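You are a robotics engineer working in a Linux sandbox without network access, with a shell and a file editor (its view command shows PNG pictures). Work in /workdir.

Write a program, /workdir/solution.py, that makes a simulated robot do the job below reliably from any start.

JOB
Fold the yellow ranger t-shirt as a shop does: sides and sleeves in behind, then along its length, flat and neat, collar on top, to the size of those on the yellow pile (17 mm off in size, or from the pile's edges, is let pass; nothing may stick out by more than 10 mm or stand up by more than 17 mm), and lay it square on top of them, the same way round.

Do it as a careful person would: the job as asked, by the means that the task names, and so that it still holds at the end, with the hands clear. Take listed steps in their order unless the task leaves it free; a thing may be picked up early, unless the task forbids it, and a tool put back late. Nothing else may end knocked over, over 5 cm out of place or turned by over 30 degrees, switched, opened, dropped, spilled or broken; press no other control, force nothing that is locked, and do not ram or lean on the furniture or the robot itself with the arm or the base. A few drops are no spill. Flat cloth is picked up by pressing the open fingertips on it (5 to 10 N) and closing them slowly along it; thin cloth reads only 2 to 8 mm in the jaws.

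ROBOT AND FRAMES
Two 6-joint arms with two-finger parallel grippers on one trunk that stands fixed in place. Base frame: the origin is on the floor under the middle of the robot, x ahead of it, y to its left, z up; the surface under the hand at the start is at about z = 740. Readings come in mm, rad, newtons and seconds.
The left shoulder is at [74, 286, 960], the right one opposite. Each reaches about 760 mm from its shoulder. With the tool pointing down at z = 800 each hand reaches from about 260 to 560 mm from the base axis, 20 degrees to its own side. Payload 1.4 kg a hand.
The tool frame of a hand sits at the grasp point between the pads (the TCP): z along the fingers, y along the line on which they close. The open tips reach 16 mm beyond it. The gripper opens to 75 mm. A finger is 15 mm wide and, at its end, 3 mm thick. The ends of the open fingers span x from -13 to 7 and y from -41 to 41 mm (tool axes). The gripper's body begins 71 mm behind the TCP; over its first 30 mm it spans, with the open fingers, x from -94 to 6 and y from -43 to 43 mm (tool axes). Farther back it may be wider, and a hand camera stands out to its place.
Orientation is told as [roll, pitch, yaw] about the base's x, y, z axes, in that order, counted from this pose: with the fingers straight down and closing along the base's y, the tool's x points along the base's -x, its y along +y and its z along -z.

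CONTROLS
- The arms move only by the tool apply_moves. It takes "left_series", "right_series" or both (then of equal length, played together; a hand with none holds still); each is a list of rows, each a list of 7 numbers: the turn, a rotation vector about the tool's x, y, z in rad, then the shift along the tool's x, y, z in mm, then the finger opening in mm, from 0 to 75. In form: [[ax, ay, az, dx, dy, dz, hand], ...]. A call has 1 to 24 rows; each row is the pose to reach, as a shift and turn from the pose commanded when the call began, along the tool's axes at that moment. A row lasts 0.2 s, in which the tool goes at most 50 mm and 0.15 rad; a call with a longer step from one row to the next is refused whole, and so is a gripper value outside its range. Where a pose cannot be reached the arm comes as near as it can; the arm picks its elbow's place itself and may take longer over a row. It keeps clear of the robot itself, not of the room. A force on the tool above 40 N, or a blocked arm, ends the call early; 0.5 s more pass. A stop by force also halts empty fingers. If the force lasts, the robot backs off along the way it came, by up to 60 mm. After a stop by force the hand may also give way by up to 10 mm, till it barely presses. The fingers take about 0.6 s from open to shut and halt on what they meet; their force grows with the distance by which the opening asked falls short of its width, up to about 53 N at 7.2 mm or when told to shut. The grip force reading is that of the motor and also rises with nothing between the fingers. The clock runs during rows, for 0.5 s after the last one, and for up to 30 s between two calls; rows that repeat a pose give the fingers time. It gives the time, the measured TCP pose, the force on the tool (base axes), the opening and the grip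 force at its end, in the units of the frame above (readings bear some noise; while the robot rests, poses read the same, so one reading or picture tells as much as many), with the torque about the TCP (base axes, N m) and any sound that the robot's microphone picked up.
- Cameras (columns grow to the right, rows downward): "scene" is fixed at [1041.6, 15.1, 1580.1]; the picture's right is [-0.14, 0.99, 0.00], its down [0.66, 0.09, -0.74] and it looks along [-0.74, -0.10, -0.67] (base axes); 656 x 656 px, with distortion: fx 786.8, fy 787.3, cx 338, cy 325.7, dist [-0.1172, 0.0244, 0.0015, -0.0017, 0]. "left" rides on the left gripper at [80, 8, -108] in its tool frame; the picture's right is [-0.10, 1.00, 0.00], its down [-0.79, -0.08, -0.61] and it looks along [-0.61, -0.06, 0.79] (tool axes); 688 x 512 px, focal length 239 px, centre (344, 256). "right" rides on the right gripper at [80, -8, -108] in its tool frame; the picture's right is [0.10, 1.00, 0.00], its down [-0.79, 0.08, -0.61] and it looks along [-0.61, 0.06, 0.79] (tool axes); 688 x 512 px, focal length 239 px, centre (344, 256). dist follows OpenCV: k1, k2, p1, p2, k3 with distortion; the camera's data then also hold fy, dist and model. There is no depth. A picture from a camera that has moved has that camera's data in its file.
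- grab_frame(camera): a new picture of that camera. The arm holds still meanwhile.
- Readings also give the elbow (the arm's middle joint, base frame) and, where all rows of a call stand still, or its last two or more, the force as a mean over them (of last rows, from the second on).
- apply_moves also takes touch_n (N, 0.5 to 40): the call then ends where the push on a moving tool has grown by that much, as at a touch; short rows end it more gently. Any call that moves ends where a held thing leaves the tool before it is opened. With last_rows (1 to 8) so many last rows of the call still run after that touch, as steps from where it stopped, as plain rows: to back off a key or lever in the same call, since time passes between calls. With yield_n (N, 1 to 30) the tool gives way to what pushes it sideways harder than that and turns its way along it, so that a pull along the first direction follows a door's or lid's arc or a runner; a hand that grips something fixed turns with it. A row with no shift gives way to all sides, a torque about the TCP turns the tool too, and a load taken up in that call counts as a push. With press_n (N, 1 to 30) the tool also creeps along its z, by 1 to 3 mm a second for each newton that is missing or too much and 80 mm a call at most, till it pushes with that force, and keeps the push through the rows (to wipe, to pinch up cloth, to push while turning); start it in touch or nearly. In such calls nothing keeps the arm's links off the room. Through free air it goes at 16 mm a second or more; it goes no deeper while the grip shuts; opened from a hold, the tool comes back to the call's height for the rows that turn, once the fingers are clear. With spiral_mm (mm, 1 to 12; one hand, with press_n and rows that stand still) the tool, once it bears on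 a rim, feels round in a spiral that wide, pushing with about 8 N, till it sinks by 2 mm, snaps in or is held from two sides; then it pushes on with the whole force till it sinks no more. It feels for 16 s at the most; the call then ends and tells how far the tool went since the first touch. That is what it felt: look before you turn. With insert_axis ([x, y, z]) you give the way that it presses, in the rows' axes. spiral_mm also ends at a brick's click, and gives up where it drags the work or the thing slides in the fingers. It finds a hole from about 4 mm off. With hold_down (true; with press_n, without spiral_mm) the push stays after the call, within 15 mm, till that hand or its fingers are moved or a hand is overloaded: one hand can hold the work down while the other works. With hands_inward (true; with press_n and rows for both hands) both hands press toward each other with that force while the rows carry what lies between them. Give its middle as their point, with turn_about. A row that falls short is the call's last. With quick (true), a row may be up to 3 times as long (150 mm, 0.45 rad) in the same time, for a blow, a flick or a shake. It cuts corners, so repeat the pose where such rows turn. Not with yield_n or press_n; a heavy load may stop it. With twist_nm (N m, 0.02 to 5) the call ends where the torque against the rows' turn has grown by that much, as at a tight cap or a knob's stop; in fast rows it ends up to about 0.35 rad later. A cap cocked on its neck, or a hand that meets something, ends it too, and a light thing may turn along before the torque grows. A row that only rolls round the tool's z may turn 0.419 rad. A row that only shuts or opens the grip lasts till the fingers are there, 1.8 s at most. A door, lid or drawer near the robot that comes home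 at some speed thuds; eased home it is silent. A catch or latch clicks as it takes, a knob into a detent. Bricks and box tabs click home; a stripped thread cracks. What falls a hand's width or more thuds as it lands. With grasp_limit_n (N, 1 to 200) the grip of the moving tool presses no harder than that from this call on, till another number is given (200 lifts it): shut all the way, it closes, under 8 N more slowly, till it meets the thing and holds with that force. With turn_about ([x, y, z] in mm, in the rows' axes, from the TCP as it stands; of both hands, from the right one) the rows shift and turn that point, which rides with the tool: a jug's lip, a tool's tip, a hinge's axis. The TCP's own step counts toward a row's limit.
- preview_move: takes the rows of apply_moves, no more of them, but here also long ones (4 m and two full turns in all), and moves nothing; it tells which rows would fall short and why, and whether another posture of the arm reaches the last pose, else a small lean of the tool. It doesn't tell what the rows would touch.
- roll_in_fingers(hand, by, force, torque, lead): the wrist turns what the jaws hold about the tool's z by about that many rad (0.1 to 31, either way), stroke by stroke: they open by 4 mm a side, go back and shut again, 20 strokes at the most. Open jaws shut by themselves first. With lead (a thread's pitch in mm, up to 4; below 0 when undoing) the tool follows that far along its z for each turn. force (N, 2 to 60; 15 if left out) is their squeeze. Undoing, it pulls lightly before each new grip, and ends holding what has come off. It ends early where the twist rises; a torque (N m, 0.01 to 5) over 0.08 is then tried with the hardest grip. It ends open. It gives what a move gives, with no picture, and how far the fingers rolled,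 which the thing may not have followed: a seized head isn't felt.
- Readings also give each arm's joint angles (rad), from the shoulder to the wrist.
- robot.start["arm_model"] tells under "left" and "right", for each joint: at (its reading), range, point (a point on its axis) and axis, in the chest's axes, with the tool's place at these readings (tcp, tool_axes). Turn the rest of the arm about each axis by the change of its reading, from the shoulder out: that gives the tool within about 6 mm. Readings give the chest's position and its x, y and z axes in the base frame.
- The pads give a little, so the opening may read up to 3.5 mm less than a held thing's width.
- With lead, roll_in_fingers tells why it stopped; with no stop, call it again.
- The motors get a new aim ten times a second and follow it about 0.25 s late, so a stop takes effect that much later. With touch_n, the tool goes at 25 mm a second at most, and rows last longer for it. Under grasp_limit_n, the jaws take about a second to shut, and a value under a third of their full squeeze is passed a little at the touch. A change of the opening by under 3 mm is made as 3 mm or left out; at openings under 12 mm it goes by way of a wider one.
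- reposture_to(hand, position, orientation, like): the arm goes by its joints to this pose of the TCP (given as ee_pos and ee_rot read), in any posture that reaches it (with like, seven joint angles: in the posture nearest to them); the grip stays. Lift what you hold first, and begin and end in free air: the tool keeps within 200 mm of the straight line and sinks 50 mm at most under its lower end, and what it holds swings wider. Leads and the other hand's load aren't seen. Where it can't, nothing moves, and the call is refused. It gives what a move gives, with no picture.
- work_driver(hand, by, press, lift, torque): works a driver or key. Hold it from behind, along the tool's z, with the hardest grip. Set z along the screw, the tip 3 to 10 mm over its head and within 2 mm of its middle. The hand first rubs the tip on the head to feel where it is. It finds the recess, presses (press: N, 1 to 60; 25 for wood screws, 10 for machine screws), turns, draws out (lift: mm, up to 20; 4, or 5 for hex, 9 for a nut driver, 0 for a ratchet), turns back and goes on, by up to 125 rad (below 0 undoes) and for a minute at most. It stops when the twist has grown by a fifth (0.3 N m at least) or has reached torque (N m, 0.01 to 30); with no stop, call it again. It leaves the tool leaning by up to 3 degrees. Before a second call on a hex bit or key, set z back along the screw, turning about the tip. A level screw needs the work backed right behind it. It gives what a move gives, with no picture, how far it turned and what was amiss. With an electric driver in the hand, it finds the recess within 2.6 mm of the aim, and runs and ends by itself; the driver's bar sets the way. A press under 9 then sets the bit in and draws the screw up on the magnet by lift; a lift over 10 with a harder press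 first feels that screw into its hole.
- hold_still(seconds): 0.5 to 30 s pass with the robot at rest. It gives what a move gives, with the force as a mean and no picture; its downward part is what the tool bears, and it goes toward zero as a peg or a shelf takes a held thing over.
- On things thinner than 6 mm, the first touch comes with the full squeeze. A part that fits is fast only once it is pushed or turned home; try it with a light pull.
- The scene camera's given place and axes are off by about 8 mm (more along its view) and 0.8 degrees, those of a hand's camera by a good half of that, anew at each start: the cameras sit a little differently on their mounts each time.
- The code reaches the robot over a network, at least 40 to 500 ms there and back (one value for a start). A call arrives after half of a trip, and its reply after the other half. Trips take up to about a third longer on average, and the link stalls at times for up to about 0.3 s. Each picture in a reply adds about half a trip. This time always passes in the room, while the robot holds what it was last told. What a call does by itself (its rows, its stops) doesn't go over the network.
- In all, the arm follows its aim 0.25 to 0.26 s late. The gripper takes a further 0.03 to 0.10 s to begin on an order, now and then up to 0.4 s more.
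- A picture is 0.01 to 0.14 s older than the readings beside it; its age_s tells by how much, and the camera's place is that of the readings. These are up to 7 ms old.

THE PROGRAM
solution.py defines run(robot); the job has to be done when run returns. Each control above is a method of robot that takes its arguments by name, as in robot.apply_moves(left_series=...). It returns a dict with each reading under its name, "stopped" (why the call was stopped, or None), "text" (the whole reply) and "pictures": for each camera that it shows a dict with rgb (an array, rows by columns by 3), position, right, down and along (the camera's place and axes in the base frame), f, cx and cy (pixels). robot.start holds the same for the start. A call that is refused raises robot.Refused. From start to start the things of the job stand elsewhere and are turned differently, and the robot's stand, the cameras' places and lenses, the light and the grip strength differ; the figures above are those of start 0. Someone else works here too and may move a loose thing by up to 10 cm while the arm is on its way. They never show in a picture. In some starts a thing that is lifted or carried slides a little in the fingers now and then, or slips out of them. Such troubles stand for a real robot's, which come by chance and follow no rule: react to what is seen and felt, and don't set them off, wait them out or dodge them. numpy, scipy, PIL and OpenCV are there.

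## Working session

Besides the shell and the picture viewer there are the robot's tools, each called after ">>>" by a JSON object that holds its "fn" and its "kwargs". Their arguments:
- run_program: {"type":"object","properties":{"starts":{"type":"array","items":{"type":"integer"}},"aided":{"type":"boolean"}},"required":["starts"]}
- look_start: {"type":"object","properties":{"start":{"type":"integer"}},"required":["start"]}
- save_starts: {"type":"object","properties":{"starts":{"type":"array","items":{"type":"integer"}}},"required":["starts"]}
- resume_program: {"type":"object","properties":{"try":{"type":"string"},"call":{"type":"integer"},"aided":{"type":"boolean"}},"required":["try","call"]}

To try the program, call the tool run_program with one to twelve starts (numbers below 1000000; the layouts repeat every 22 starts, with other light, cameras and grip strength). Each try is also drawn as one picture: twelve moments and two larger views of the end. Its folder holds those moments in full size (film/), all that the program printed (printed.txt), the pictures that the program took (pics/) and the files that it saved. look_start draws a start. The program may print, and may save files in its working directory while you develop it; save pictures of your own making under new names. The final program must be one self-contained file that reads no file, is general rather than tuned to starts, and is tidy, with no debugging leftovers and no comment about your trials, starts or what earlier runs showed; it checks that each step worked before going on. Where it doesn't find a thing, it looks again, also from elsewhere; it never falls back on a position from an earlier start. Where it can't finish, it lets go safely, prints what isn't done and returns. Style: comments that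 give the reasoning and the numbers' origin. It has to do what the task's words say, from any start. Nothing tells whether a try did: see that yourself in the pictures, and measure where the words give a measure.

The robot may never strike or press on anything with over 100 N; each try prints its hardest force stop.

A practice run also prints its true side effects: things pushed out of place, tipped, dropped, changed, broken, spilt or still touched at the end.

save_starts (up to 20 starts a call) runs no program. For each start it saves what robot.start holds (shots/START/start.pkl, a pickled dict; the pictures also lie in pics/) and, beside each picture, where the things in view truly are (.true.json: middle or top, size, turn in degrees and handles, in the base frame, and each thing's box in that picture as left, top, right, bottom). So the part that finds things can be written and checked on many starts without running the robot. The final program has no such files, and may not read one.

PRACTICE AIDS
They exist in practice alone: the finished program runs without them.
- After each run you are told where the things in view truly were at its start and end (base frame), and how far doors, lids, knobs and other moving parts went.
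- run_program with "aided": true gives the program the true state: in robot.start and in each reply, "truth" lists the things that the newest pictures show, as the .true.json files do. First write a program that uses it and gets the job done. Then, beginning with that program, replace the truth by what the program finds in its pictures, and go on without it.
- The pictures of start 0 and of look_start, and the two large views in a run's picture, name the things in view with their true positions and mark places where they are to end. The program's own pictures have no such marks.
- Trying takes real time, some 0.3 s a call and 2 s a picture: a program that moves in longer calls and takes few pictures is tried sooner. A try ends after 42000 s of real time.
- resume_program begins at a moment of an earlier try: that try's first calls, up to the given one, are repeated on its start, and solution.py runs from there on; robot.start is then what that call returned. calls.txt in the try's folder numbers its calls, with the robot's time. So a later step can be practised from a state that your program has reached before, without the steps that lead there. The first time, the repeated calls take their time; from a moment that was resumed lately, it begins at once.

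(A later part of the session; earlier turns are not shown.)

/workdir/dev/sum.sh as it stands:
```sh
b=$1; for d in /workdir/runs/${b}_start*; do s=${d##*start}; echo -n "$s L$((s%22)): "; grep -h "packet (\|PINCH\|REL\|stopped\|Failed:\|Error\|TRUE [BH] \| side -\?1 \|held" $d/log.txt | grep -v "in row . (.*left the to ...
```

View /workdir/dev/m.png

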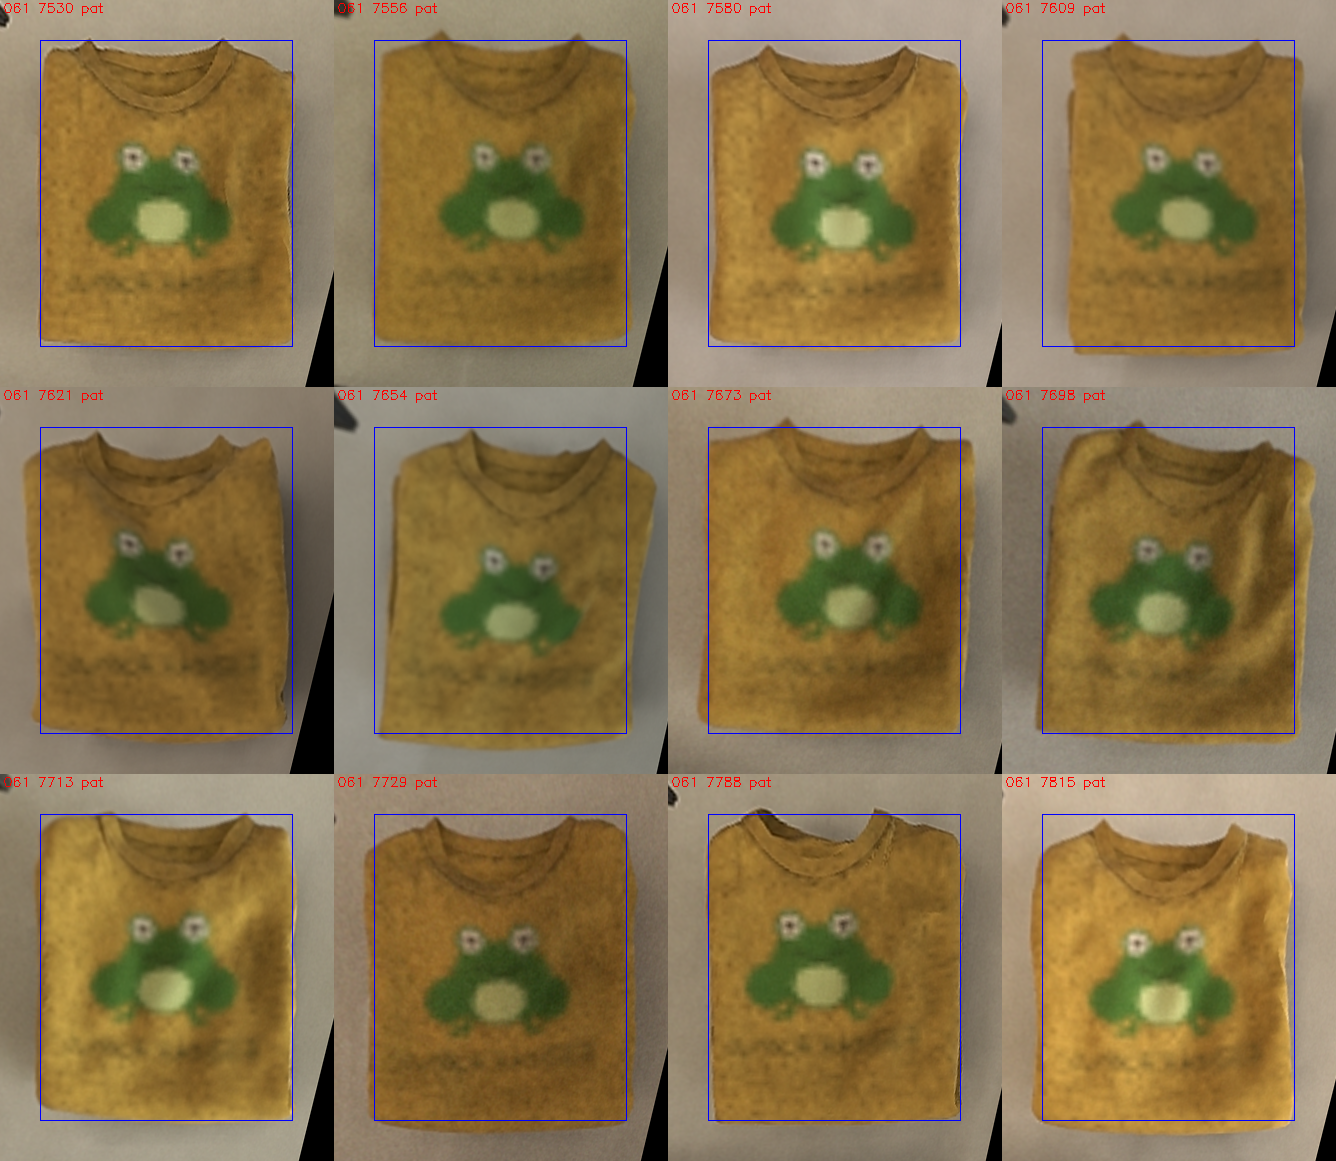

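```bash
cd /workdir; cat src/d_job.py
```

```text
# ----------------------------------------------------------------------- job

def jaws(hand, frame, place, z, opening=0, share=1):
    """The station that holds a packet's side, with its lower fingertip at a place in the frame.

    The hand leans 55 degrees, which leaves the cloth almost level, and points 55 degrees
    inward, which keeps its camera clear of the packet and of the trunk."""
    k = np.r_[frame.at(*place), z, frame.angle, unit(frame.angle - hand.side * rad(55)) * rad(55) * share]
    k[:3] -= hand.side * pose_of(k)[1][:, 1] * opening / 2
    return k


class Job:
    def __init__(self, robot):
        self.rig = Rig(robot)
        self.views = [View(hand, robot.start['pictures'][hand.name]) for hand in self.rig.hands]
        self.pile = self.home = None
        self.pile_top = PILE_TOP

    # ---- finding things

    def find_shirt(self):
        """Find the spread shirt, and calibrate both hands on it."""
        rig = self.rig
        guess = SPREAD.search(self.views[:2], TABLE)[0].at(220, 0)
        for spot in (np.clip(guess, (380, -200), (540, 200)), (450, 0), (450, 200), (450, -200)):
            for hand in rig.hands:
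                hand.recalibrate(NO_ERROR)
            views = [rig.look(hand, np.array(spot, float), rad(-75 * hand.side)) for hand in rig.hands]
            shirt, score = SPREAD.search(views, TABLE)
            D.say('search', shirt, score)  #dev
            if score < 0.5:
                continue
            shirt, _ = calibrate(views, shirt)
            # Views from several sides and heights tell the joints' offsets apart.
            for hand in rig.hands[::-1]:
                for a, b, yaw, distance in ((200, 0, 45, 440), (60, 120, 10, 270), (320, 150, -60, 270)):
                    views.append(rig.look(hand, shirt.at(a, b * hand.side), rad(yaw * hand.side), distance))
            shirt, miss = calibrate(views, shirt)
            D.say('first fit', shirt, miss)  #dev
            # Sound views fit within about 2 mm. A single odd one is left out; several mean that the shirt was moved.
            if miss > 3:
                views = min(combinations(views, len(views) - 1), key=lambda rest: calibrate(rest, shirt)[1])
                shirt, miss = calibrate(views, shirt)
            seen = SPREAD.fit(shirt, *map(np.vstack, zip(*(view.outline(TABLE)[:2] for view in views))), reach=())[1]
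            D.say('shirt', shirt, 'seen', seen, 'miss', miss, *[norm(h.error / ERROR_SPREAD).round(1) for h in rig.hands])  #dev
            if seen > 0.85 and miss < 4:
                self.shirt, self.views = shirt, [*self.views[:2], *views]
                self.taken = shirt.world((SHIRT - [220, 0]) * 1.1 + [220, 0])
                return
        raise Failed('the spread shirt was not found')

    def find_pile(self, expected=None):
        """Find the pile and the way its collars point, if need be near the frame expected for its middle."""
        z, ignore = self.pile_top - 12, [self.taken]
        spot = (expected or ON_PILE.search(self.views, z, ignore)[0]).origin
        for spot, yaw in ((spot, 0), (spot, -50), ((400, -450), 50), ((400, -650), 0)):
            view = self.rig.look(self.rig.right, np.array(spot, float), rad(yaw), 380, z)
            rough, score = ON_PILE.search([view], z, ignore)
            if score > 0.5 and norm(rough.origin - spot) > 40:
                view = self.rig.look(self.rig.right, rough.origin, rad(yaw), 380, z)
                rough, score = ON_PILE.search([view], z, ignore)
            printed = view.print_middle(rough.origin, self.pile_top)
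            D.say('pile search', rough, score, printed)  #dev
            if score < 0.6 or printed is None:
                continue
            points, normals, _ = view.outline(z)
            near = (abs(rough.local(points)) < 140).all(1) & ((normals * (points - rough.origin)).sum(1) > 50)
            try:
                pile = Oblong(points[near], normals[near], rough.angle)
                # The print lies off the middle, away from the collar.
                pile = Oblong(points[near], normals[near], expected.angle if expected else bearing(pile.middle.origin - printed))
            except Failed:
                continue
            D.say('pile', pile, pile.local(printed).round())  #dev
            if (abs([pile.length, pile.width] - FOLDED) < 32).all():
                self.pile, self.printed = pile, printed
                return
        raise Failed('no neat pile is to be seen')

    def find_things(self):
        self.find_shirt()
        self.find_pile()

    def shirt_edge(self, view, z, xy, reach):
        """Points and normals of the cloth's edge round a place, without those of the pile."""
        points, normals, _ = view.outline(z)
        off_pile = np.ones(len(points), bool)
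        for height in (TABLE, (TABLE + PILE_TOP) / 2, PILE_TOP):
            q = self.pile.local(view.on_plane(view.edge, height)) - [FOLDED[0] / 2, 0]
            off_pile &= (abs(q) > FOLDED / 2 + 15).any(1)
        keep = off_pile & (norm(points - xy) < reach)
        return points[keep], normals[keep]

    def measure(self, name, expected, length, z, looks):
        """The outline of the strip or the packet, which must have about that length and the pile's width.

        Each group of looks, (hand, yaw), is judged together; the next is for looking again."""
        xy = expected.at(length / 2, 0)
        for group in looks:
            edges = [self.shirt_edge(self.rig.look(hand, xy, yaw, z=z), z, xy, length / 2 + 120) for hand, yaw in group]
            try:
                found = Oblong(*map(np.vstack, zip(*edges)), expected.angle)
                each = [Oblong(*edge, expected.angle).middle.origin for edge in edges]
                if len(edges) > 1: D.say('each', [Oblong(*e, expected.angle) for e in edges])  #dev
            except Failed:
                continue
            D.say(name, found, [(round(found.side_at(a, 1)), round(found.side_at(a, -1))) for a in (40, length / 2, length - 50)])  #dev
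            # The cloth's thickness alone sets two views about 10 mm apart.
            agreed = norm(each[0] - each[-1]) < 20 or group is looks[-1]
            if agreed and abs(found.length - length) < 45 and abs(found.width - FOLDED[1]) < 45:
                return found
            xy = found.middle.origin
        raise Failed('the folded shirt has not come out in shape')

    def measure_strip(self):
        yaw = (self.shirt.angle - rad(30)) % np.pi - rad(60)
        return self.measure('strip', self.shirt, 430, TABLE + 5, [[(self.rig.right, yaw)], [(self.rig.left, -yaw)]])

    def measure_packet(self):
        # A thick packet looks skewed from one side, so both hands look.
        looks = [[(hand, -hand.side * rad(yaw)) for hand in self.rig.hands] for yaw in (30, -20)]
        return self.measure('packet', self.shirt, 215, TABLE + 10, looks)

    # ---- folding

    def fold_line(self, side):
        """The least awkward grips on one side's fold line: their strain, side, and a station for each hand."""
        rig, shirt = self.rig, self.shirt
        total, grips = 0, {}
        # Each hand grips as near its end of the line, as square to it and as upright as it can.
        # The shoulder's end counts more: cloth beyond that hand droops and rounds the corner off.
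        ends = (((40, 50, 60, 70, 80), 100), ((398, 388, 378, 365, 350, 335), 35))
        for hand, (places, mm_per_rad) in zip((rig.right, rig.left)[::side], ends):
            options = []
            for a, twist, lean in product(places, rad([0, 15]), rad(np.arange(-24, 41, 4))):
                yaw = shirt.angle + side * twist
                k = np.r_[shirt.at(a, side * FOLD_LINE), TABLE, yaw, lean * unit(yaw)]
                beyond = -min(0, hand.slack(k), hand.clearance(moved(k, z=-25)))
                options.append((abs(a - places[0]) / mm_per_rad + twist + 2 * lean**2 + 20 * beyond, k))
            strain, grips[hand] = min(options, key=lambda option: option[0])
            total += strain
        return total, side, grips

    def pinch_up(self, hand, k, opening, anchor=np.zeros(2), least=2.4):
        """Pinch, and try again wider and harder while the jaws read less than the layers wanted."""
        for more in range(4):
            self.rig.pinch({hand: k}, opening + 3 * more, anchor, press=7 + more)
            if hand.gap >= least:
                return
            self.rig.play({hand: [(hand.key, opening)] * 2})
        raise Failed('the fingers got no hold of the cloth')

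    def approach_shirt(self):
        """Choose the first fold line and bring the hem's hand over it, making sure that the shirt still lies there."""
        rig = self.rig
        for _ in range(3):
            _, self.side, grips = min(map(self.fold_line, (1, -1)))
            self.hem_hand, self.collar_hand = hand, _ = grips
            D.say('side', self.side, [(self.shirt.local(k[:2]).round(), np.degrees(k[3:]).round()) for k in grips.values()])  #dev
            k = grips[hand]
            rig.park(self.collar_hand)
            rig.jump(hand, hand.station(k[:2], TABLE + 60, k[3], k[4:]))
            points, normals = self.shirt_edge(rig.view(hand), TABLE, k[:2], 350)
            D.say('THERE', len(points), np.mean(SPREAD.match(self.shirt, points, normals)[0] < 15))  #dev
            if np.sum(SPREAD.match(self.shirt, points, normals)[0] < 15) > 0.5 * len(points):
                return grips
            self.find_things()
        raise Failed('the shirt does not stay where it was seen')

    def lay_face_down(self, grips, inward, aside):
        """Lift the shirt by its fold line till it hangs, and lay it out from the free sleeve on.

        It is laid across the table, where both hands reach all of it."""
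        rig, shirt, side = self.rig, self.shirt, self.side
        a_hem, a_collar = (shirt.local(k[:2])[0] for k in grips.values())
        half, middle = (a_collar - a_hem) / 2, sum(grips.values())[:2] / 2
        pile_edge = max(self.pile.at(a, FOLDED[1] / 2)[1] for a in (0, FOLDED[0]))
        self.work_y = max(0, pile_edge + 272)
        angle = rad(80) * side
        laid = Frame(np.array([490, self.work_y + 5]) - 215 * unit(angle), angle)
        back = side * laid.v
        # The jaws hold 23 mm of cloth, which fall outward when they open.
        end = laid.at(a_hem + half, 0) - back * (FOLD_LINE - 23)
        hang = end + 370 * back
        # Once it is low enough to do so, the collar's hand leans as it did at the pinch: that holds the shoulder out.
        outward = grips[self.collar_hand][4:] @ shirt.u

        def both(steps):
            ways = {hand: [] for hand in grips}
            for xy, share, height in steps:
                yaw = shirt.angle + share * (angle - shirt.angle)
                if 0 < share < 1:
                    # The hem hangs down beside its hand, and must not brush the trunk's beam.
                    xy = np.maximum(xy, [BEAM_EDGE[0] + 45 + (half + a_hem) * np.cos(yaw), -np.inf])
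                leans = ((grips[self.hem_hand][4:] + aside) * (1 - share),
                         outward * np.clip((350 - height) / 150, 0, 1) * unit(yaw))
                for hand, end_a, lean in zip(grips, (-half - 3 * share, half + 3 * share), leans):
                    ways[hand].append(hand.station(xy + end_a * unit(yaw), TABLE + height,
                                                   grips[hand][3] + yaw - shirt.angle, lean))
            return ways

        if not rig.carry(both([(middle + 10 * inward, 0, 50), (middle + 40 * inward, 0.15, 180),
                               ((middle + hang) / 2 + 25 * inward, 0.55, 320), (hang - 45 * back, 0.9, 365), (hang, 1, 365)]),
                         speed=170, dwell=2):
            rig.drop_pinches()
            raise Slipped('the shirt slipped out of the fingers')
        D.say('held', *[hand.gap for hand in grips]); D.shot(rig, 'hangS', 'scene')  #dev
        rig.go(both([(hang + (end + 15 * back - hang) * s, 1, 10 + 310 * (1 - s)) for s in (0.1, 0.25, 0.5, 0.75, 1)]
                    + [(end, 1, 3)]))
        rig.release(rig.hands, -back, sweep=12)
        self.shirt = laid

    def measure_turned(self):
        """Measure the shirt on its face; gives how far the outline of its open half is out of shape at most."""
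        rig, side = self.rig, self.side
        xy = self.shirt.at(215, 140 * side)
        for hand in rig.right, rig.left:
            points, normals = self.shirt_edge(rig.look(hand, xy, self.shirt.angle - side * np.pi / 2, z=TABLE + 2), TABLE + 2, xy, 400)
            D.name('S')  #dev
            open_half = side * self.shirt.local(points)[:, 1] > -45
            shirt, seen = SPREAD.fit(self.shirt, points[open_half], normals[open_half])
            q, n = shirt.local(points) * [1, side], shirt.local(normals + shirt.origin) * [1, side]
            crease = q[(abs(q[:, 0] - 205) < 185) & (n[:, 1] < -0.7) & (q[:, 1] < 0)]
            sleeve = q[(abs(q[:, 0] - 340) < 60) & (q[:, 1] < 300)]
            if seen > 0.2 and min(len(crease), len(sleeve)) > 15:
                break
        else:
            raise Failed('the turned shirt is not to be seen')
        self.shirt = shirt
        # A finger may hide part of the crease, so the points nearest to each end are taken.
        self.crease = np.array([-np.median(crease[np.argsort(abs(crease[:, 0] - a))[:45], 1]) for a in (70, 340)])
        self.sleeve_tip = sleeve[sleeve[:, 1] > sleeve[:, 1].max() - 4].mean(0)
        out_of_shape = cKDTree(q).query(SPREAD.points[SPREAD.points[:, 1] > 30])[0].max()
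        D.say('after S', shirt, 'seen', seen, 'first', np.round(self.crease), 'tip', self.sleeve_tip.round(), 'OUT', round(out_of_shape))  #dev
        return out_of_shape

    def turn_over(self):
        """Pick the shirt up along one fold line and lay it down on its face: that side ends behind."""
        rig, grips = self.rig, self.approach_shirt()
        side, hem_hand, collar_hand = self.side, self.hem_hand, self.collar_hand
        # The near hand leans out of the way of the other arm.
        k, aside = grips[hem_hand], side * self.shirt.v * rad(35)
        self.pinch_up(hem_hand, k, 46)
        rig.go({hem_hand: [hem_hand.station(hem_hand.key[:2], TABLE + 15, k[3], k[4:] + aside)]})
        k = grips[collar_hand]
        rig.jump(collar_hand, collar_hand.station(k[:2], TABLE + 60, k[3], k[4:]))
        self.pinch_up(collar_hand, k, 46)
        self.lay_face_down(grips, -side * self.shirt.v, aside)

    def see_it_flat(self):
        """Measure the turned shirt, and lay it again while it is wrinkled."""
        # Flat, its outline is under 20 mm out of shape. Wrinkles do less harm than giving up, so the last limit is wide.
        for tries, limit in enumerate((24, 24, 45)):
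            if tries:
                self.lay_again()
            if self.measure_turned() < limit and (abs(self.crease - 92) < 28).all():
                return
        raise Failed('the shirt did not come to lie flat on its face')
< truncated lines 260-433 >
...et.v * rad(38))

        rig.bring({hand: station(hand, 140, 60, 70) for hand in rig.hands})
        # Both strokes lie between the fold and the hem. Aimed 6 mm under the table, the soft arms press with
        # a few newtons; the hands pull against each other, and lift off before the packet's edges.
        for a in (140, 95):
            rig.go({hand: [station(hand, a, 35, 55)] for hand in rig.hands}, opening=20)
            rig.go({hand: [station(hand, a, b, z) for b, z in ((35, 18), (43, -6), (85, -6))] for hand in rig.hands}, speed=80)
            rig.go({hand: [station(hand, a, b, z) for b, z in ((93, 25), (85, 60))] for hand in rig.hands})

    # ---- onto the pile

    def carrying_ease(self, middle):
        """How well both hands reach the packet's sides on a pile with that middle."""
        fold = Frame(middle.at(-107, 0), middle.angle)
        return min(hand.ease([jaws(hand, fold, (HELD_AT, b * hand.side), PILE_TOP + 10, 35) for b in (58, 120)]
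                             + [jaws(hand, fold, (80, 55 * hand.side), PILE_TOP + 90)]) for hand in self.rig.hands)

    def choose_dock(self, home, left_limit):
        """The place for the pile's middle that both hands reach after the shortest and straightest push."""
        if self.carrying_ease(home) > 0.08:
            return home
        arcs = [(length + 1200 * slip**2 + 200 * swing**2, length, slip, swing) for length, slip, swing in product(
            range(40, 400, 20), rad(np.arange(-20, 21, 5)), rad(np.arange(-48, 49, 8))) if abs(swing) < length / 220]
        for _, length, slip, swing in sorted(arcs):
            dock = Frame(home.origin + length * perp(unit(home.angle + swing / 2 + slip)), home.angle + swing)
            if dock.origin[0] >= min(home.origin[0], 345) and dock.origin[1] < left_limit and self.carrying_ease(dock) > 0.14:
                return dock
        raise Failed('the pile cannot be brought within reach of both hands')

    def push_pile(self, end):
        """Push the pile's middle sideways toward a frame, with both open fingers low on its side, and find it again."""
        rig, hand, start = self.rig, self.rig.right, self.pile.middle
        swing = wrap(end.angle - start.angle)
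        along, across = Frame(start.origin, start.angle + swing / 2).local(end.origin)
        face = -np.sign(across)
        # The fingers straddle the line on which the table's friction acts; it has a lever of some 80 mm against turning.
        a = np.clip((80**2 * swing + face * FOLDED[1] / 2 * along) / across - 8, -50, 35)

        def beside(way, share, gap=0, z=0):
            now, over = between(start, end, share), 0
            for _ in range(3):
                k = np.r_[now.at(a, face * (FOLDED[1] / 2 - 2 + gap + over)), TABLE + 3 + face + z,
                          now.angle + face * way[0], -face * now.v * way[1]]
                if face < 0:
                    k = hand.within_reach(k)
                # A hand that has to lean over a far pile meets its top edge first.
                over = 55 * max(0, face * k[4:] @ now.v)
            # A leaning hand is raised till the lowest corner of its fingertips clears the table.
            return moved(k, z=25 * abs(k[4:] @ now.u) + 9 * way[1])

        def reached(way):
            return list(takewhile(lambda share: hand.ease([beside(way, share)]) > -0.02, np.linspace(0, 1, 9)))

        # The fingers' straight edges face the pile as far as the wrist can turn. Their other
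        # edges sweep out to the hand's body, so with those the hand leans well back.
        way = (np.pi / 2, 0)
        if face > 0 and max(reached(way), default=0) < min(1, 45 / abs(across)):
            way = (-np.pi / 2, rad(40))
        shares = reached(way)
        if len(shares) < 2:
            raise Failed("the pile's side is out of reach")
        D.say('PUSH', start, end, 'a', round(a), 'way', np.degrees(way), 'to', shares[-1], 'lean', np.degrees(beside(way, 0, 28)[4:]).round())  #dev
        rig.jump(hand, hand.within_reach(beside(way, 0, 28, 100)))
        rig.go({hand: [beside(way, 0, 28, 10)]}, opening=75, speed=100)
        rig.go({hand: [beside(way, 0, 28), beside(way, 0, 5)]}, speed=60)
        # The joints' friction leaves the tips up to a centimetre off in height, and the lowest shirt is only 21 mm thick.
        rise = 0.6 * np.clip((hand.key - hand.where())[2], -8, 8)
        rig.go({hand: [beside(way, share, 0, rise) for share in shares[1:]]}, speed=80)
        rig.go({hand: [beside(way, shares[-1], 30, 8), hand.within_reach(beside(way, shares[-1], 35, 110))]})
        self.pile.middle = between(start, end, shares[-1])
        self.find_pile(self.pile.middle)
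        D.piles('pushed')  #dev

    def bring_pile_near(self):
        """Where both hands cannot reach over the pile, push it nearer for the time being."""
        self.packet = self.measure_packet()
        D.name('H')  #dev
        if VARS.get('STOP') == 'H': raise Failed('stop')  #dev
        self.taken = self.packet.world(np.array([(-20, 120), (240, 120), (240, -120), (-20, -120)]))
        self.find_pile(self.pile.middle)
        self.home = self.pile.middle
        # The right hand needs some 90 mm between the two to get low beside the packet.
        dock = self.choose_dock(self.home, self.packet.middle.origin[1] - FOLDED[1] - 96)
        D.say('DOCK', self.home, dock)  #dev
        if dock is not self.home:
            self.push_pile(dock)

    def let_go_sides(self, held, frame, z):
        """The upper finger opens while the lower one stays, then that one is drawn out from under the edge."""
        off = {hand: hand.key - jaws(hand, frame, place, z) for hand, place in held.items()}
        self.rig.play({hand: [(off[hand] + jaws(hand, frame, place, z, width - 8), width) for width in (22, 38, 38)]
                       for hand, place in held.items()})
        self.rig.go({hand: [hand.within_reach(off[hand] + jaws(hand, frame, place + [0, back * hand.side], z + rise, 30))
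                            for back, rise in ((20, 0), (50, 3), (60, 10), (65, 60))] for hand, place in held.items()}, speed=120)

    def grip_side(self, hand):
        """Pinch both halves of one side of the packet; gives the place that is held."""
        rig, packet = self.rig, self.packet
        out = hand.side * packet.v
        # One fingertip lands on the packet, the other on the table, about a centimetre lower.
        # The hem's free corner can slide away under the upper half; nearer the fold it cannot.
        for a, depth, step in ((HELD_AT, 42, 9), (130, 46, 6), (120, 46, 9), (108, 48, 5)):
            edge = packet.at(a, packet.side_at(a, hand.side))
            opening = depth + 13
            attitude = hand.station(edge - (depth + 15) * out, TABLE + 20, packet.angle,
                                    -out * np.arctan2(step, opening), level=True)[3:]
            rig.jump(hand, np.r_[edge, TABLE + 70, attitude])
            edge = edge + (rig.view(hand).edge_beyond(edge, out, TABLE + 3) or 0) * out
            rig.pinch({hand: np.r_[edge - (depth - opening / 2) * out, TABLE + 4, attitude]}, opening, -out, step=step)
            place = packet.local(edge - (depth - 4) * out)
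            rig.go({hand: [hand.within_reach(jaws(hand, packet, place, TABLE + z, share=share))
                           for z, share in ((25, 0.5), (40, 0.9))]}, speed=100)
            # This gives the arm a fresh aim, free of what the push has added to it.
            rig.jump(hand, hand.key)
            rig.go({hand: [hand.within_reach(jaws(hand, packet, place, TABLE + 12))]}, speed=100)
            D.say('SIDE', hand.name[0], hand.gap)  #dev
            if hand.name[0] in D.var('G', '') and a == HELD_AT: hand.gap = 0  #dev
            # The upper half alone reads under 5 mm in the jaws.
            if hand.gap > 4.9:
                # Letting go once leaves this side drawn some 7 mm toward the collar.
                return place - [7 * (a < HELD_AT), 0]
            self.let_go_sides({hand: place}, packet, TABLE + 12)
        raise Failed('the fingers got no hold of the folded shirt')

    def lay_on_pile(self):
        """Hang the packet from its sides near the collar, and lay it down on the pile from the fold on.

        It must not be dragged there: the pile's top shirt would go along."""
        rig, packet = self.rig, self.packet
        rig.park(rig.left)
        # Each hand aims 6 mm wide, which keeps the packet taut between the soft arms.
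        held = {hand: self.grip_side(hand) + [0, 6 * hand.side] for hand in (rig.right, rig.left)}
        # The print gives the place of the pile's top shirt best. The left hand, reaching
        # far across, sags back by some 5 mm, which the turn makes up for.
        middle = Frame(self.printed - PRINT_AT * self.pile.u, self.pile.angle - rad(4.5))
        self.goal = goal = Frame(middle.at(2 - packet.length / 2, -sum(held.values())[1] / 2), middle.angle)

        def station(hand, share, behind, z):
            # A hand that holds nearer to the fold stands lower by as much while the packet hangs.
            short = (HELD_AT - held[hand][0]) * min(behind / 60, 1)
            return hand.within_reach(jaws(hand, between(packet, goal, share), held[hand] + [short - behind, 0], z - short))

        def both(steps):
            return {hand: [station(hand, *step) for step in steps] for hand in held}

        high = PILE_TOP + HELD_AT + 30
        if not rig.carry(both([(0, 0, TABLE + 30), (0, 30, TABLE + 110), (0, 80, high), (0.33, 90, high), (0.67, 100, high),
                               (1, HELD_AT - 45, high)]), speed=130, dwell=3):
            self.let_go_sides(held, packet, TABLE + 12)
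            self.packet = self.measure_packet()
            raise Slipped('the folded shirt slipped out of the fingers')
        D.shot(rig, 'hang', 'scene'); D.say('held', rig.left.gap, rig.right.gap)  #dev
        # The hanging fold touches down just inside the pile's edge, and the rest rolls out from there.
        # The lower fingers end half the packet's thickness above the pile.
        rest = PILE_TOP + 10
        rig.go(both([(1, (HELD_AT - 10) * s, rest + 8 + (HELD_AT - 15) * s) for s in (0.88, 0.7, 0.5, 0.25, 0.1)]), speed=100)
        miss = {hand: np.clip((hand.key - hand.where())[:3], -8, 8) for hand in held}
        rig.go({hand: [moved(k, 0.7 * miss[hand][:2], 0.5 * miss[hand][2])]
                for hand, (k,) in both([(1, 0, rest)]).items()}, speed=60)
        D.say('AT', *[(goal.local(h.where()[:2]) - held[h]).round() for h in rig.hands], *[round(h.where()[2] - PILE_TOP) for h in rig.hands])  #dev
        # A finger that has met the pile early is eased off it.
        rig.go({hand: [moved(hand.key, z=max(0, (hand.where() - hand.key)[2] - 6))] for hand in held})
        self.let_go_sides(held, goal, rest)
        self.pile_top += 21

    def pat_flat(self):
        """Press the air out of the folds with the open fingertips, and see that the pile is still neat."""
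        rig, hand = self.rig, self.rig.right
        D.placed(self, 'one')  #dev
        # The first round goes along the side folds, the second fills the gaps that it leaves.
        for places, b in ((166, 118, 70, 22), 55), ((160, 130, 94, 46), 32):
            spots = [(a, -b) for a in places] + [(a, b) for a in places[::-1]]
            stations = [moved(hand.station(self.goal.at(*spot), PILE_TOP + 62, self.goal.angle, level=True), z=-62)
                        for spot in spots]
            rig.jump(hand, moved(stations[0], z=60))
            rig.go({hand: [moved(k, z=z) for k in stations for z in (50, 20, -2, 20, 50)]}, opening=50, speed=120)
            D.placed(self, 'pat' if b < 50 else 'first')  #dev
        below = self.printed
        self.find_pile(self.pile.middle)
        # A shirt that lies square and the same way round has its print over that of the one below.
        if norm(self.printed - below) > 35:
            raise Failed('the shirt does not lie square on the pile')

    def put_pile_back(self):
        """Push the pile home again, in as many goes as the wrist needs."""
        for _ in range(4):
            if not self.home or self.pile.middle.local(self.home.origin)[1] > -15:
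                break
            self.push_pile(self.home)
        D.piles('end')  #dev
        if self.home and norm(self.pile.middle.origin - self.home.origin) > 45:
            raise Failed('the pile is not back in its place')

    def let_go(self):
        """Set down whatever the hands hold, and open them."""
        rig = self.rig
        shut = [hand for hand in rig.hands if hand.opening == 0]
        if shut:
            over_pile = any(norm(hand.key[:2] - self.pile.middle.origin) < 200 for hand in shut)
            z = (self.pile_top if over_pile else TABLE) + 20
            rig.go({hand: [hand.within_reach(moved(hand.key, z=min(0, z - hand.key[2])))] for hand in shut}, speed=80)
            rig.play({hand: [(hand.key, 40)] * 3 for hand in shut})

    def clear_hands(self):
        low = [hand for hand in self.rig.hands if hand.key[2] < self.pile_top + 60]
        if low:
            self.rig.go({hand: [hand.within_reach(moved(hand.key, z=80))] for hand in low})
        for hand in self.rig.hands:
            self.rig.park(hand)


def insist(step):
    """Do a step, anew if the cloth slips, three times at most."""
    for _ in range(2):
        try:
            return step()
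        except Slipped as slip:
            print('Trying again: %s.' % slip)
    return step()


def carry_out(robot, steps):
    """Do the steps in turn; at the first that fails, say what is left undone."""
    for i, (step, _) in enumerate(steps):
        try:
            if D.skip(step): continue  #dev
            insist(step)
        except (Failed, robot.Refused) as trouble:
            D.say(traceback.format_exc())  #dev
            print('Not done: %s. Reason: %s.' % (', '.join(name for _, name in steps[i:]), trouble))
            return False
    return True


def run(robot):
    D.patch(robot)  #dev
    job = Job(robot)
    job = D.begin(robot, job)  #dev
    done = carry_out(robot, [
        (job.find_things, 'finding the shirt and the pile'),
        (job.turn_over, 'folding the first side in'),
        (job.see_it_flat, 'laying the shirt flat on its face'),
        (job.fold_second_side, 'folding the second side in'),
        (job.swing_round, 'turning the shirt round'),
        (job.fold_in_half, 'folding it along its length'),
        (job.smooth_out, 'smoothing it'),
        (job.bring_pile_near, 'getting at the pile'),
        (job.lay_on_pile, 'laying the shirt on the pile'),
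        (job.pat_flat, 'leaving it flat and square')])
    if not done:
        carry_out(robot, [(job.let_go, 'letting go'), (job.clear_hands, 'clearing the hands')])
    done &= carry_out(robot, [(job.put_pile_back, 'putting the pile back')])
    done &= carry_out(robot, [(job.clear_hands, 'clearing the hands')])
    if done:
        print('The shirt lies folded on the pile.')
```

```bash
cd /workdir; for b in 056 057 058; do echo == $b; bash dev/sum.sh $b 2>&1 | sed -E 's/^([0-9]+ L[0-9]+: s-?1);.*(REL nose[^;]*);$/\1 \2/' ; done; sed -n 258,436p src/d_job.py
```

```text
== 056
6145 L7: s1;r3.6;l3.8;held 3.4 3.8;r2.5;l2.9;B783;l4.3;r4.1;pk -87];pk -94];H774;<run_path>.Failed: stop;
6289 L19: s-1;l3.9;r3.9;held 3.6 3.6;l3.3;r2.7;B768;l3.0;r3.9;pk -96];pk -90];pk -95];H773;<run_path>.Failed: stop;
6312 L20: s1;r3.0;l4.0;held 3.0 4.0;r3.3;l2.0;B784;l3.3;r4.6;pk -89];pk -95];H774;<run_path>.Failed: stop;
6343 L7: s1;r3.4;l4.3;held 3.4 3.1;r2.5;l2.9;B778;l3.2;r4.1;pk -93];pk -97];H770;<run_path>.Failed: stop;
6371 L13: s1;r4.0;l3.2;held 3.6 3.2;r2.9;l2.5;B763;l2.9;r2.9;pk -97];pk -99];H773;<run_path>.Failed: stop;
6400 L20: s1;r3.4;l4.9;held 3.3 4.5;r2.6;l2.6;B783;l3.8;r3.5;pk -94];pk -95];H771;<run_path>.Failed: stop;
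6461 L15: s1;r4.1;l3.9;held 3.7 3.7;r3.5;l3.0;B767;l3.9;r2.1;pk -97];pk -100];H775;<run_path>.Failed: stop;
6479 L11: s1;r3.8;l3.8;held 3.5 3.8;r4.8;l4.2;held 4.8 3.8;r3.2;l3.2;B765;l2.9;r3.2;pk -96];pk -97];H778;<run_path>.Failed: stop;
6490 L0: s1;r3.8;l4.6;held 3.8 4.5;r2.9;l2.9;B780;l3.7;r4.0;pk -91];pk -97];H775;<run_path>.Failed: stop;
6513 L1: s1;r3.6;l4.2;held 3.6 4.2;r2.2;l2.8;B770;l3.4;r3.6;pk -94];pk -97];H771;<run_path>.Failed: stop;
6574 L18: s1;r3.8;l4.3;held 3.5 4.3;r2.7;l2.4;B777;l3.5;r3.8;pk -93];pk -99];H775;<run_path>.Failed: stop;
6587 L9: s-1;l3.4;r4.4;held 3.4 4.2;l2.6;r3.1;B766;l0.0;r4.4;l0.0;l0.0;l0.0;l2.1;pk -94];pk -98];H773;<run_path>.Failed: stop;
== 057
6603 L3: s-1 REL nose [-1 10] neck [214 4] turn -2.4 size 206 191 top 836.0
6628 L6: s-1 REL nose [2 13] neck [213 -9] turn -3.9 size 204 193 top 837.0
6654 L10: s-1 REL nose [-3 -2] neck [215 -3] turn -1.4 size 206 188 top 838.0
6683 L17: s-1 REL nose [-3 7] neck [215 14] turn -1.4 size 206 191 top 840.0
6696 L8: s1;r3.6;l4.6;s1;<run_path>.Failed: the spread shirt was not found;
6722 L12: s-1;l3.4;r2.9;held 3.4 2.9;l2.1;r3.1;l3.4;r0.0;r0.0;r0.0;r0.0; self.pinch_up(hand, hand.station(held[hand] + 20 * out, TABLE, yaws[hand], level=True), 40, -out, least=1.5);<run_path>.Failed: the fingers got no hold of the cloth;
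6746 L14: s1;r3.8;l4.0;held 3.6 4.0;r2.7;l3.1;B765;l3.8;r4.4;<run_path>.Failed: the folded shirt has not come out in shape;
6775 L21: s-1;l4.1;r3.6;held 3.6 3.6;l2.4;r3.1;B766;l2.9;r3.1;pk -92];pk -95];H778;r7.0;l6.5;pk -54];r4.3;r6.2;l7.0;held 6.7 6.0; REL nose [18 41] neck [205 -32] turn -31.3 size 169 163 top 856.0;<run_path>.Failed: the shirt does not lie square on the pile;
6778 L2: s1 REL nose [1 -1] neck [212 -12] turn 0.4 size 207 188 top 836.0
6814 L16: s1 REL nose [4 -3] neck [189 5] turn -0.8 size 197 179 top 844.0
6820 L0: s1 REL nose [-3 0] neck [214 -7] turn -1.2 size 211 180 top 836.0
6862 L20: s1;r4.0;l4.0;held 3.9 3.8;r3.4;l3.3;B766;l3.4;r2.9;pk -90];pk -95];H780;r4.6;r4.5;r2.4;r4.5; held = {hand: self.grip_side(hand) + [0, 6 * hand.side] for hand in (rig.right, rig.left)};<run_path>.Failed: the fingers got no hold of the folded shirt;
== 058
6880 L16: s1 REL nose [-12 -1] neck [203 19] turn 1.7 size 201 197 top 837.0
6902 L16: s1 REL nose [-0 -8] neck [218 -4] turn 0.6 size 208 194 top 836.0
6928 L20: s1 REL nose [2 19] neck [213 -1] turn -2.7 size 203 176 top 841.0
6950 L20: s1 REL nose [7 2] neck [215 -8] turn -2.6 size 206 179 top 840.0
6968 L16: s1 REL nose [-4 -5] neck [213 11] turn 0.5 size 211 183 top 837.0
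6990 L16: s1 REL nose [-4 5] neck [217 5] turn -2.2 size 212 183 top 835.0
7009 L13: s1 REL nose [11 14] neck [214 2] turn -4.3 size 194 182 top 842.0
7038 L20: s1 REL nose [8 -6] neck [216 -22] turn -0.7 size 203 184 top 842.0
7056 L16: s1 REL nose [-13 -6] neck [208 5] turn -0.6 size 213 193 top 837.0
7093 L9: s-1 REL nose [10 14] neck [219 8] turn -0.2 size 197 181 top 840.0
7114 L8: s1 REL nose [1 -8] neck [210 1] turn 3.2 size 199 189 top 843.0
7213 L19: s-1 REL nose [-3 -2] neck [212 -1] turn -1.2 size 211 180 top 842.0
                return
        raise Failed('the shirt did not come to lie flat on its face')

    def lay_again(self):
        """Hang the turned shirt up by its crease, so that its wrinkles fall out, and lay it down anew."""
        rig, shirt, back = self.rig, self.shirt, self.side * self.shirt.v
        edges = {hand: shirt.at(a, -self.side * b)
                 for hand, a, b in zip((self.hem_hand, self.collar_hand), (40, 390), self.crease)}

        def stations(inside, heights):
            return {hand: hand.station(edge + inside * back, heights[hand], shirt.angle) for hand, edge in edges.items()}

        # The crease lies too far out for a level pinch, so two fingertips draw it nearer first.
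        rig.bring(stations(20, dict.fromkeys(edges, TABLE + 60)))
        heights = rig.touch_down(stations(20, dict.fromkeys(edges, TABLE + 3)), load=10, opening=13)
        rig.go({hand: [k] for hand, k in stations(125, heights).items()}, speed=120)
        rig.go({hand: [k] for hand, k in stations(115, dict.fromkeys(edges, TABLE + 60)).items()})
        self.shirt = Frame(shirt.origin + 85 * back, shirt.angle)
        grips = {}
        for hand, edge in edges.items():
            edge = edge + 100 * back
            edge = edge - (rig.view(hand).edge_beyond(edge, -back, TABLE + 2, reach=60) or 0) * back
            D.say('edge', hand.name, (edge - edges[hand]) @ back)  #dev
            k = hand.station(edge + 6 * back, TABLE + 1, shirt.angle, back * rad(3), level=True)
            self.pinch_up(hand, k, 38, back)
            grips[hand] = moved(k, 19 * back)
        self.lay_face_down(grips, back, 0)

    def fold_second_side(self):
        """Fold the near side and its sleeve over the back, to the width of the pile's shirts."""
        rig, side, shirt, tip = self.rig, self.side, self.shirt, self.sleeve_tip
        out = side * shirt.v
        # The pinch may have dented the crease near the hem, so a low reading counts for less there.
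        folds = np.clip(FOLDED[1] - self.crease - [5, 2], [86, 80], [103, 110])
        edges = {self.hem_hand: shirt.at(35, side * 166), self.collar_hand: shirt.at(tip[0] - 10, side * (tip[1] - 8))}
        held, yaws = {}, {self.hem_hand: shirt.angle, self.collar_hand: shirt.angle - side * np.pi}
        rig.bring({hand: hand.station(edge - 10 * out, TABLE + 60, yaws[hand]) for hand, edge in edges.items()})
        for hand, edge in edges.items():
            offset = rig.view(hand).edge_beyond(edge, out, TABLE)
            D.say('edge', hand.name, offset)  #dev
            # No more than 30 mm of the edge go into the jaws: so short a piece springs flat again.
            held[hand] = edge + ((offset or 0) - 30) * out
            self.pinch_up(hand, hand.station(held[hand] + 20 * out, TABLE, yaws[hand], level=True), 40, -out, least=1.5)
        ways = {}
        # Each hand goes over a flattened half circle round the fold, so that the cloth stays slack.
        for (hand, xy), fold, rest in zip(held.items(), folds, (4, 9)):
            a, b = shirt.local(xy) * [1, side]
            radius = b - fold
            ways[hand] = [hand.station(shirt.at(a, side * (fold + radius * np.cos(np.pi * s) + 4 * s)),
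                                       TABLE + rest * s + (0.6 * radius + 8) * np.sin(np.pi * s), yaws[hand])
                          for s in np.linspace(0.2, 1, 8)]
        if not rig.carry(ways, speed=120):
            rig.release(rig.hands, out, sweep=22)
            raise Slipped('the side slipped out of the fingers')
        rig.release(rig.hands, -out, sweep=22)

    def swing_round(self):
        """Slide the strip round under two fingertips, till the collar points at the robot."""
        rig, side = self.rig, self.side
        strip = self.measure_strip()
        D.name('B')  #dev
        if VARS.get('STOP') == 'B': raise Failed('stop')  #dev
        # The cloth lags some 10 degrees behind the fingers.
        angle, lag = rad(186) * side, rad(10) * side
        goal = np.array([460, max(38 + 7 * side, self.work_y - 22)])

        def ends(s, heights):
            now = Frame(strip.at(215, 0) * (1 - s) + goal * s, strip.angle + (angle - strip.angle) * s)
            stretch = 4 * min(4 * s, 1)
            collar, hem = self.collar_hand, self.hem_hand
            return {collar: collar.station(now.at(160 + stretch, 0), heights[collar], now.angle - side * np.pi,
                                           (0, -side * rad(15) * s)),
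                    hem: hem.station(now.at(-180 - stretch, 0), heights[hem],
                                     strip.angle - side * np.pi / 2 + (angle - strip.angle) * 0.7 * s)}

        stations = ends(0, {self.collar_hand: TABLE + 6, self.hem_hand: TABLE + 2})
        rig.bring({hand: moved(k, z=60) for hand, k in stations.items()})
        heights = rig.touch_down(stations, load=10, opening=13)
        steps = [ends(s, heights) for s in np.linspace(0.1, 1, 10)]
        rig.go({hand: [step[hand] for step in steps] for hand in rig.hands}, speed=120)
        rig.go({hand: [hand.within_reach(moved(hand.key, z=70))] for hand in rig.hands})
        self.shirt = Frame(goal - 215 * unit(angle - lag), angle - lag)

    def find_hem(self, strip):
        """Where the middle of the hem has been drawn to, in the strip's frame."""
        views = [self.rig.view(hand) for hand in self.rig.hands]
        D.name('halfH')  #dev
        seen = [view.edge_beyond(strip.at(130, 0), -strip.u, TABLE, reach=70) for view in views]
        if seen == [None, None]:
            raise Failed('the hem is not to be seen')
        a = 130 - np.mean([offset for offset in seen if offset is not None])
        # Each hand sees the corner on its own side from nearly straight above.
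        corners = []
        for view in views:
            q = strip.local(view.outline(TABLE + 3)[0]) * [1, -view.hand.side]
            near = (abs(q - [a, 90]) < [18, 50]).all(1)
            corners.append(np.percentile(q[near, 1], 95) if near.sum() > 9 else strip.width / 2)
        D.say('drawn', seen, a, corners)  #dev
        return a, (corners[1] - corners[0]) / 2

    def fold_in_half(self):
        """Take the shoulders and lay them over onto the hem."""
        rig = self.rig
        strip = self.measure_strip()
        D.name('R')  #dev
        ahead = wrap(strip.angle - np.pi)
        spread = {hand: np.clip(abs(strip.side_at(380, -hand.side)), strip.width / 2 - 8, 100) - 16 for hand in rig.hands}

        def station(hand, a, z, level=False, wider=20, tilt=0, aside=0, lean=33):
            # The hands stand side by side only if they lean apart. In the air they
            # aim wider, as the soft arms give way before the cloth between them is taut.
            return hand.station(strip.at(a, aside - hand.side * (spread[hand] + wider)), z, ahead - hand.side * np.pi / 2,
                                hand.side * strip.v * rad(lean) + strip.u * rad(tilt), level)

        def shoulder(hand):
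            # A sleeve's fold may cut across the corner; then the grip moves in toward the collar.
            view = rig.view(hand)
            for spread[hand] in np.linspace(spread[hand], 62, 5):
                a = 425 + view.cloth_beyond(strip.at(425, -hand.side * spread[hand]), strip.u, TABLE + 2)
                if a > 412:
                    break
            D.say('edge', hand.name, a, spread[hand])  #dev
            return np.clip(a, 400, 440)

        def take(hands, depth, dip, lean):
            # One fingertip lands on the shoulder, the other on the table, some 3 mm lower: hence the dip.
            held.update({hand: shoulder(hand) - depth for hand in hands})
            rig.pinch({hand: station(hand, held[hand] + 20, TABLE + 1, level=True, wider=0, tilt=-dip, lean=lean)
                       for hand in hands}, 40, -strip.u)

        held = {}
        rig.bring({hand: station(hand, 425, TABLE + 60) for hand in rig.hands})
        take(rig.hands, 40 if rig.slips else 32, dip=4, lean=33)
        for hand in rig.hands:
            if hand.name[0] in D.var('F', '') and not rig.slips: hand.gap = 0  #dev
            # Alone, a hand has room to stand nearly upright, which pinches more surely.
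            # Its true tilt is known to a few degrees only, so the tries vary the dip.
            for least, depth, dip in ((2.0, 36, 2), (2.0, 42, 4), (1.4, 46, 0), (1.4, 50, 3)):
                if hand.gap >= least:
                    break
                rig.play({hand: [(hand.key, 40)] * 2})
                rig.go({hand: [moved(hand.key, z=30), station(hand, 425, TABLE + 60)]})
                take([hand], depth, dip, lean=12)
                rig.go({hand: [station(hand, held[hand], TABLE + 12, wider=0)]})
            if hand.gap < 1.4:
                raise Failed('the fingers got no hold of a shoulder')
        D.extra(rig, 'pinched')  #dev
        # Lifting draws the strip nearer, so that the hem comes well within reach. Then the hands go
        # over at 95 mm: higher up a sleeve can hang free and swing out, lower they shove the hem along.
        way = ((25, 85), (85, 170), (45, 140), (0, 105), (-60, 95), (-130, 98))
        if not rig.carry({hand: [station(hand, a + da, TABLE + z) for da, z in way] for hand, a in held.items()}, speed=120):
            rig.release(rig.hands, strip.u, sweep=22, opening=30)
            raise Slipped('a shoulder slipped out of the fingers')
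        hem, astray = self.find_hem(strip)
        D.extra(rig, 'over')  #dev
        # The point at 384 comes to lie on the hem: that gives the pile's length, with the collar beyond the hem.
        # The collar has strayed sideways a third as far as the hem, and the hands make up the rest.
        # The first crease runs some 10 mm further in at the shoulder than at the hem; both sides share that.
        aside = np.clip(astray, -22, 22) * 2 / 3 - 6 * self.side
        way = ((70, 95, 3), (15, 53, 8), (0, 18, 10))
        rig.go({hand: [station(hand, hem + 384 - a + da, TABLE + z, tilt=tilt, aside=aside)
                       for da, z, tilt in way] for hand, a in held.items()}, speed=120)
        D.extra(rig, 'down')  #dev
        rig.release(rig.hands, -strip.u, sweep=22, opening=30)
        D.extra(rig, 'free')  #dev
        self.shirt = Frame(strip.at(hem + 220, 0), ahead)

    def smooth_out(self):
        """Stroke the upper half outward from its middle with both hands, which draws its wrinkles out."""
        rig, packet = self.rig, self.measure_packet()
        D.name('H0')  #dev

        def station(hand, a, b, z):
            # Near the middle line, the hands clear each other only if they lean well apart.
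            return hand.station(packet.at(a, hand.side * b), TABLE + z, packet.angle - hand.side * np.pi / 2,
                                -hand.side * packet.v * rad(38))

        rig.bring({hand: station(hand, 140, 60, 70) for hand in rig.hands})
        # Both strokes lie between the fold and the hem. Aimed 6 mm under the table, the soft arms press with
```

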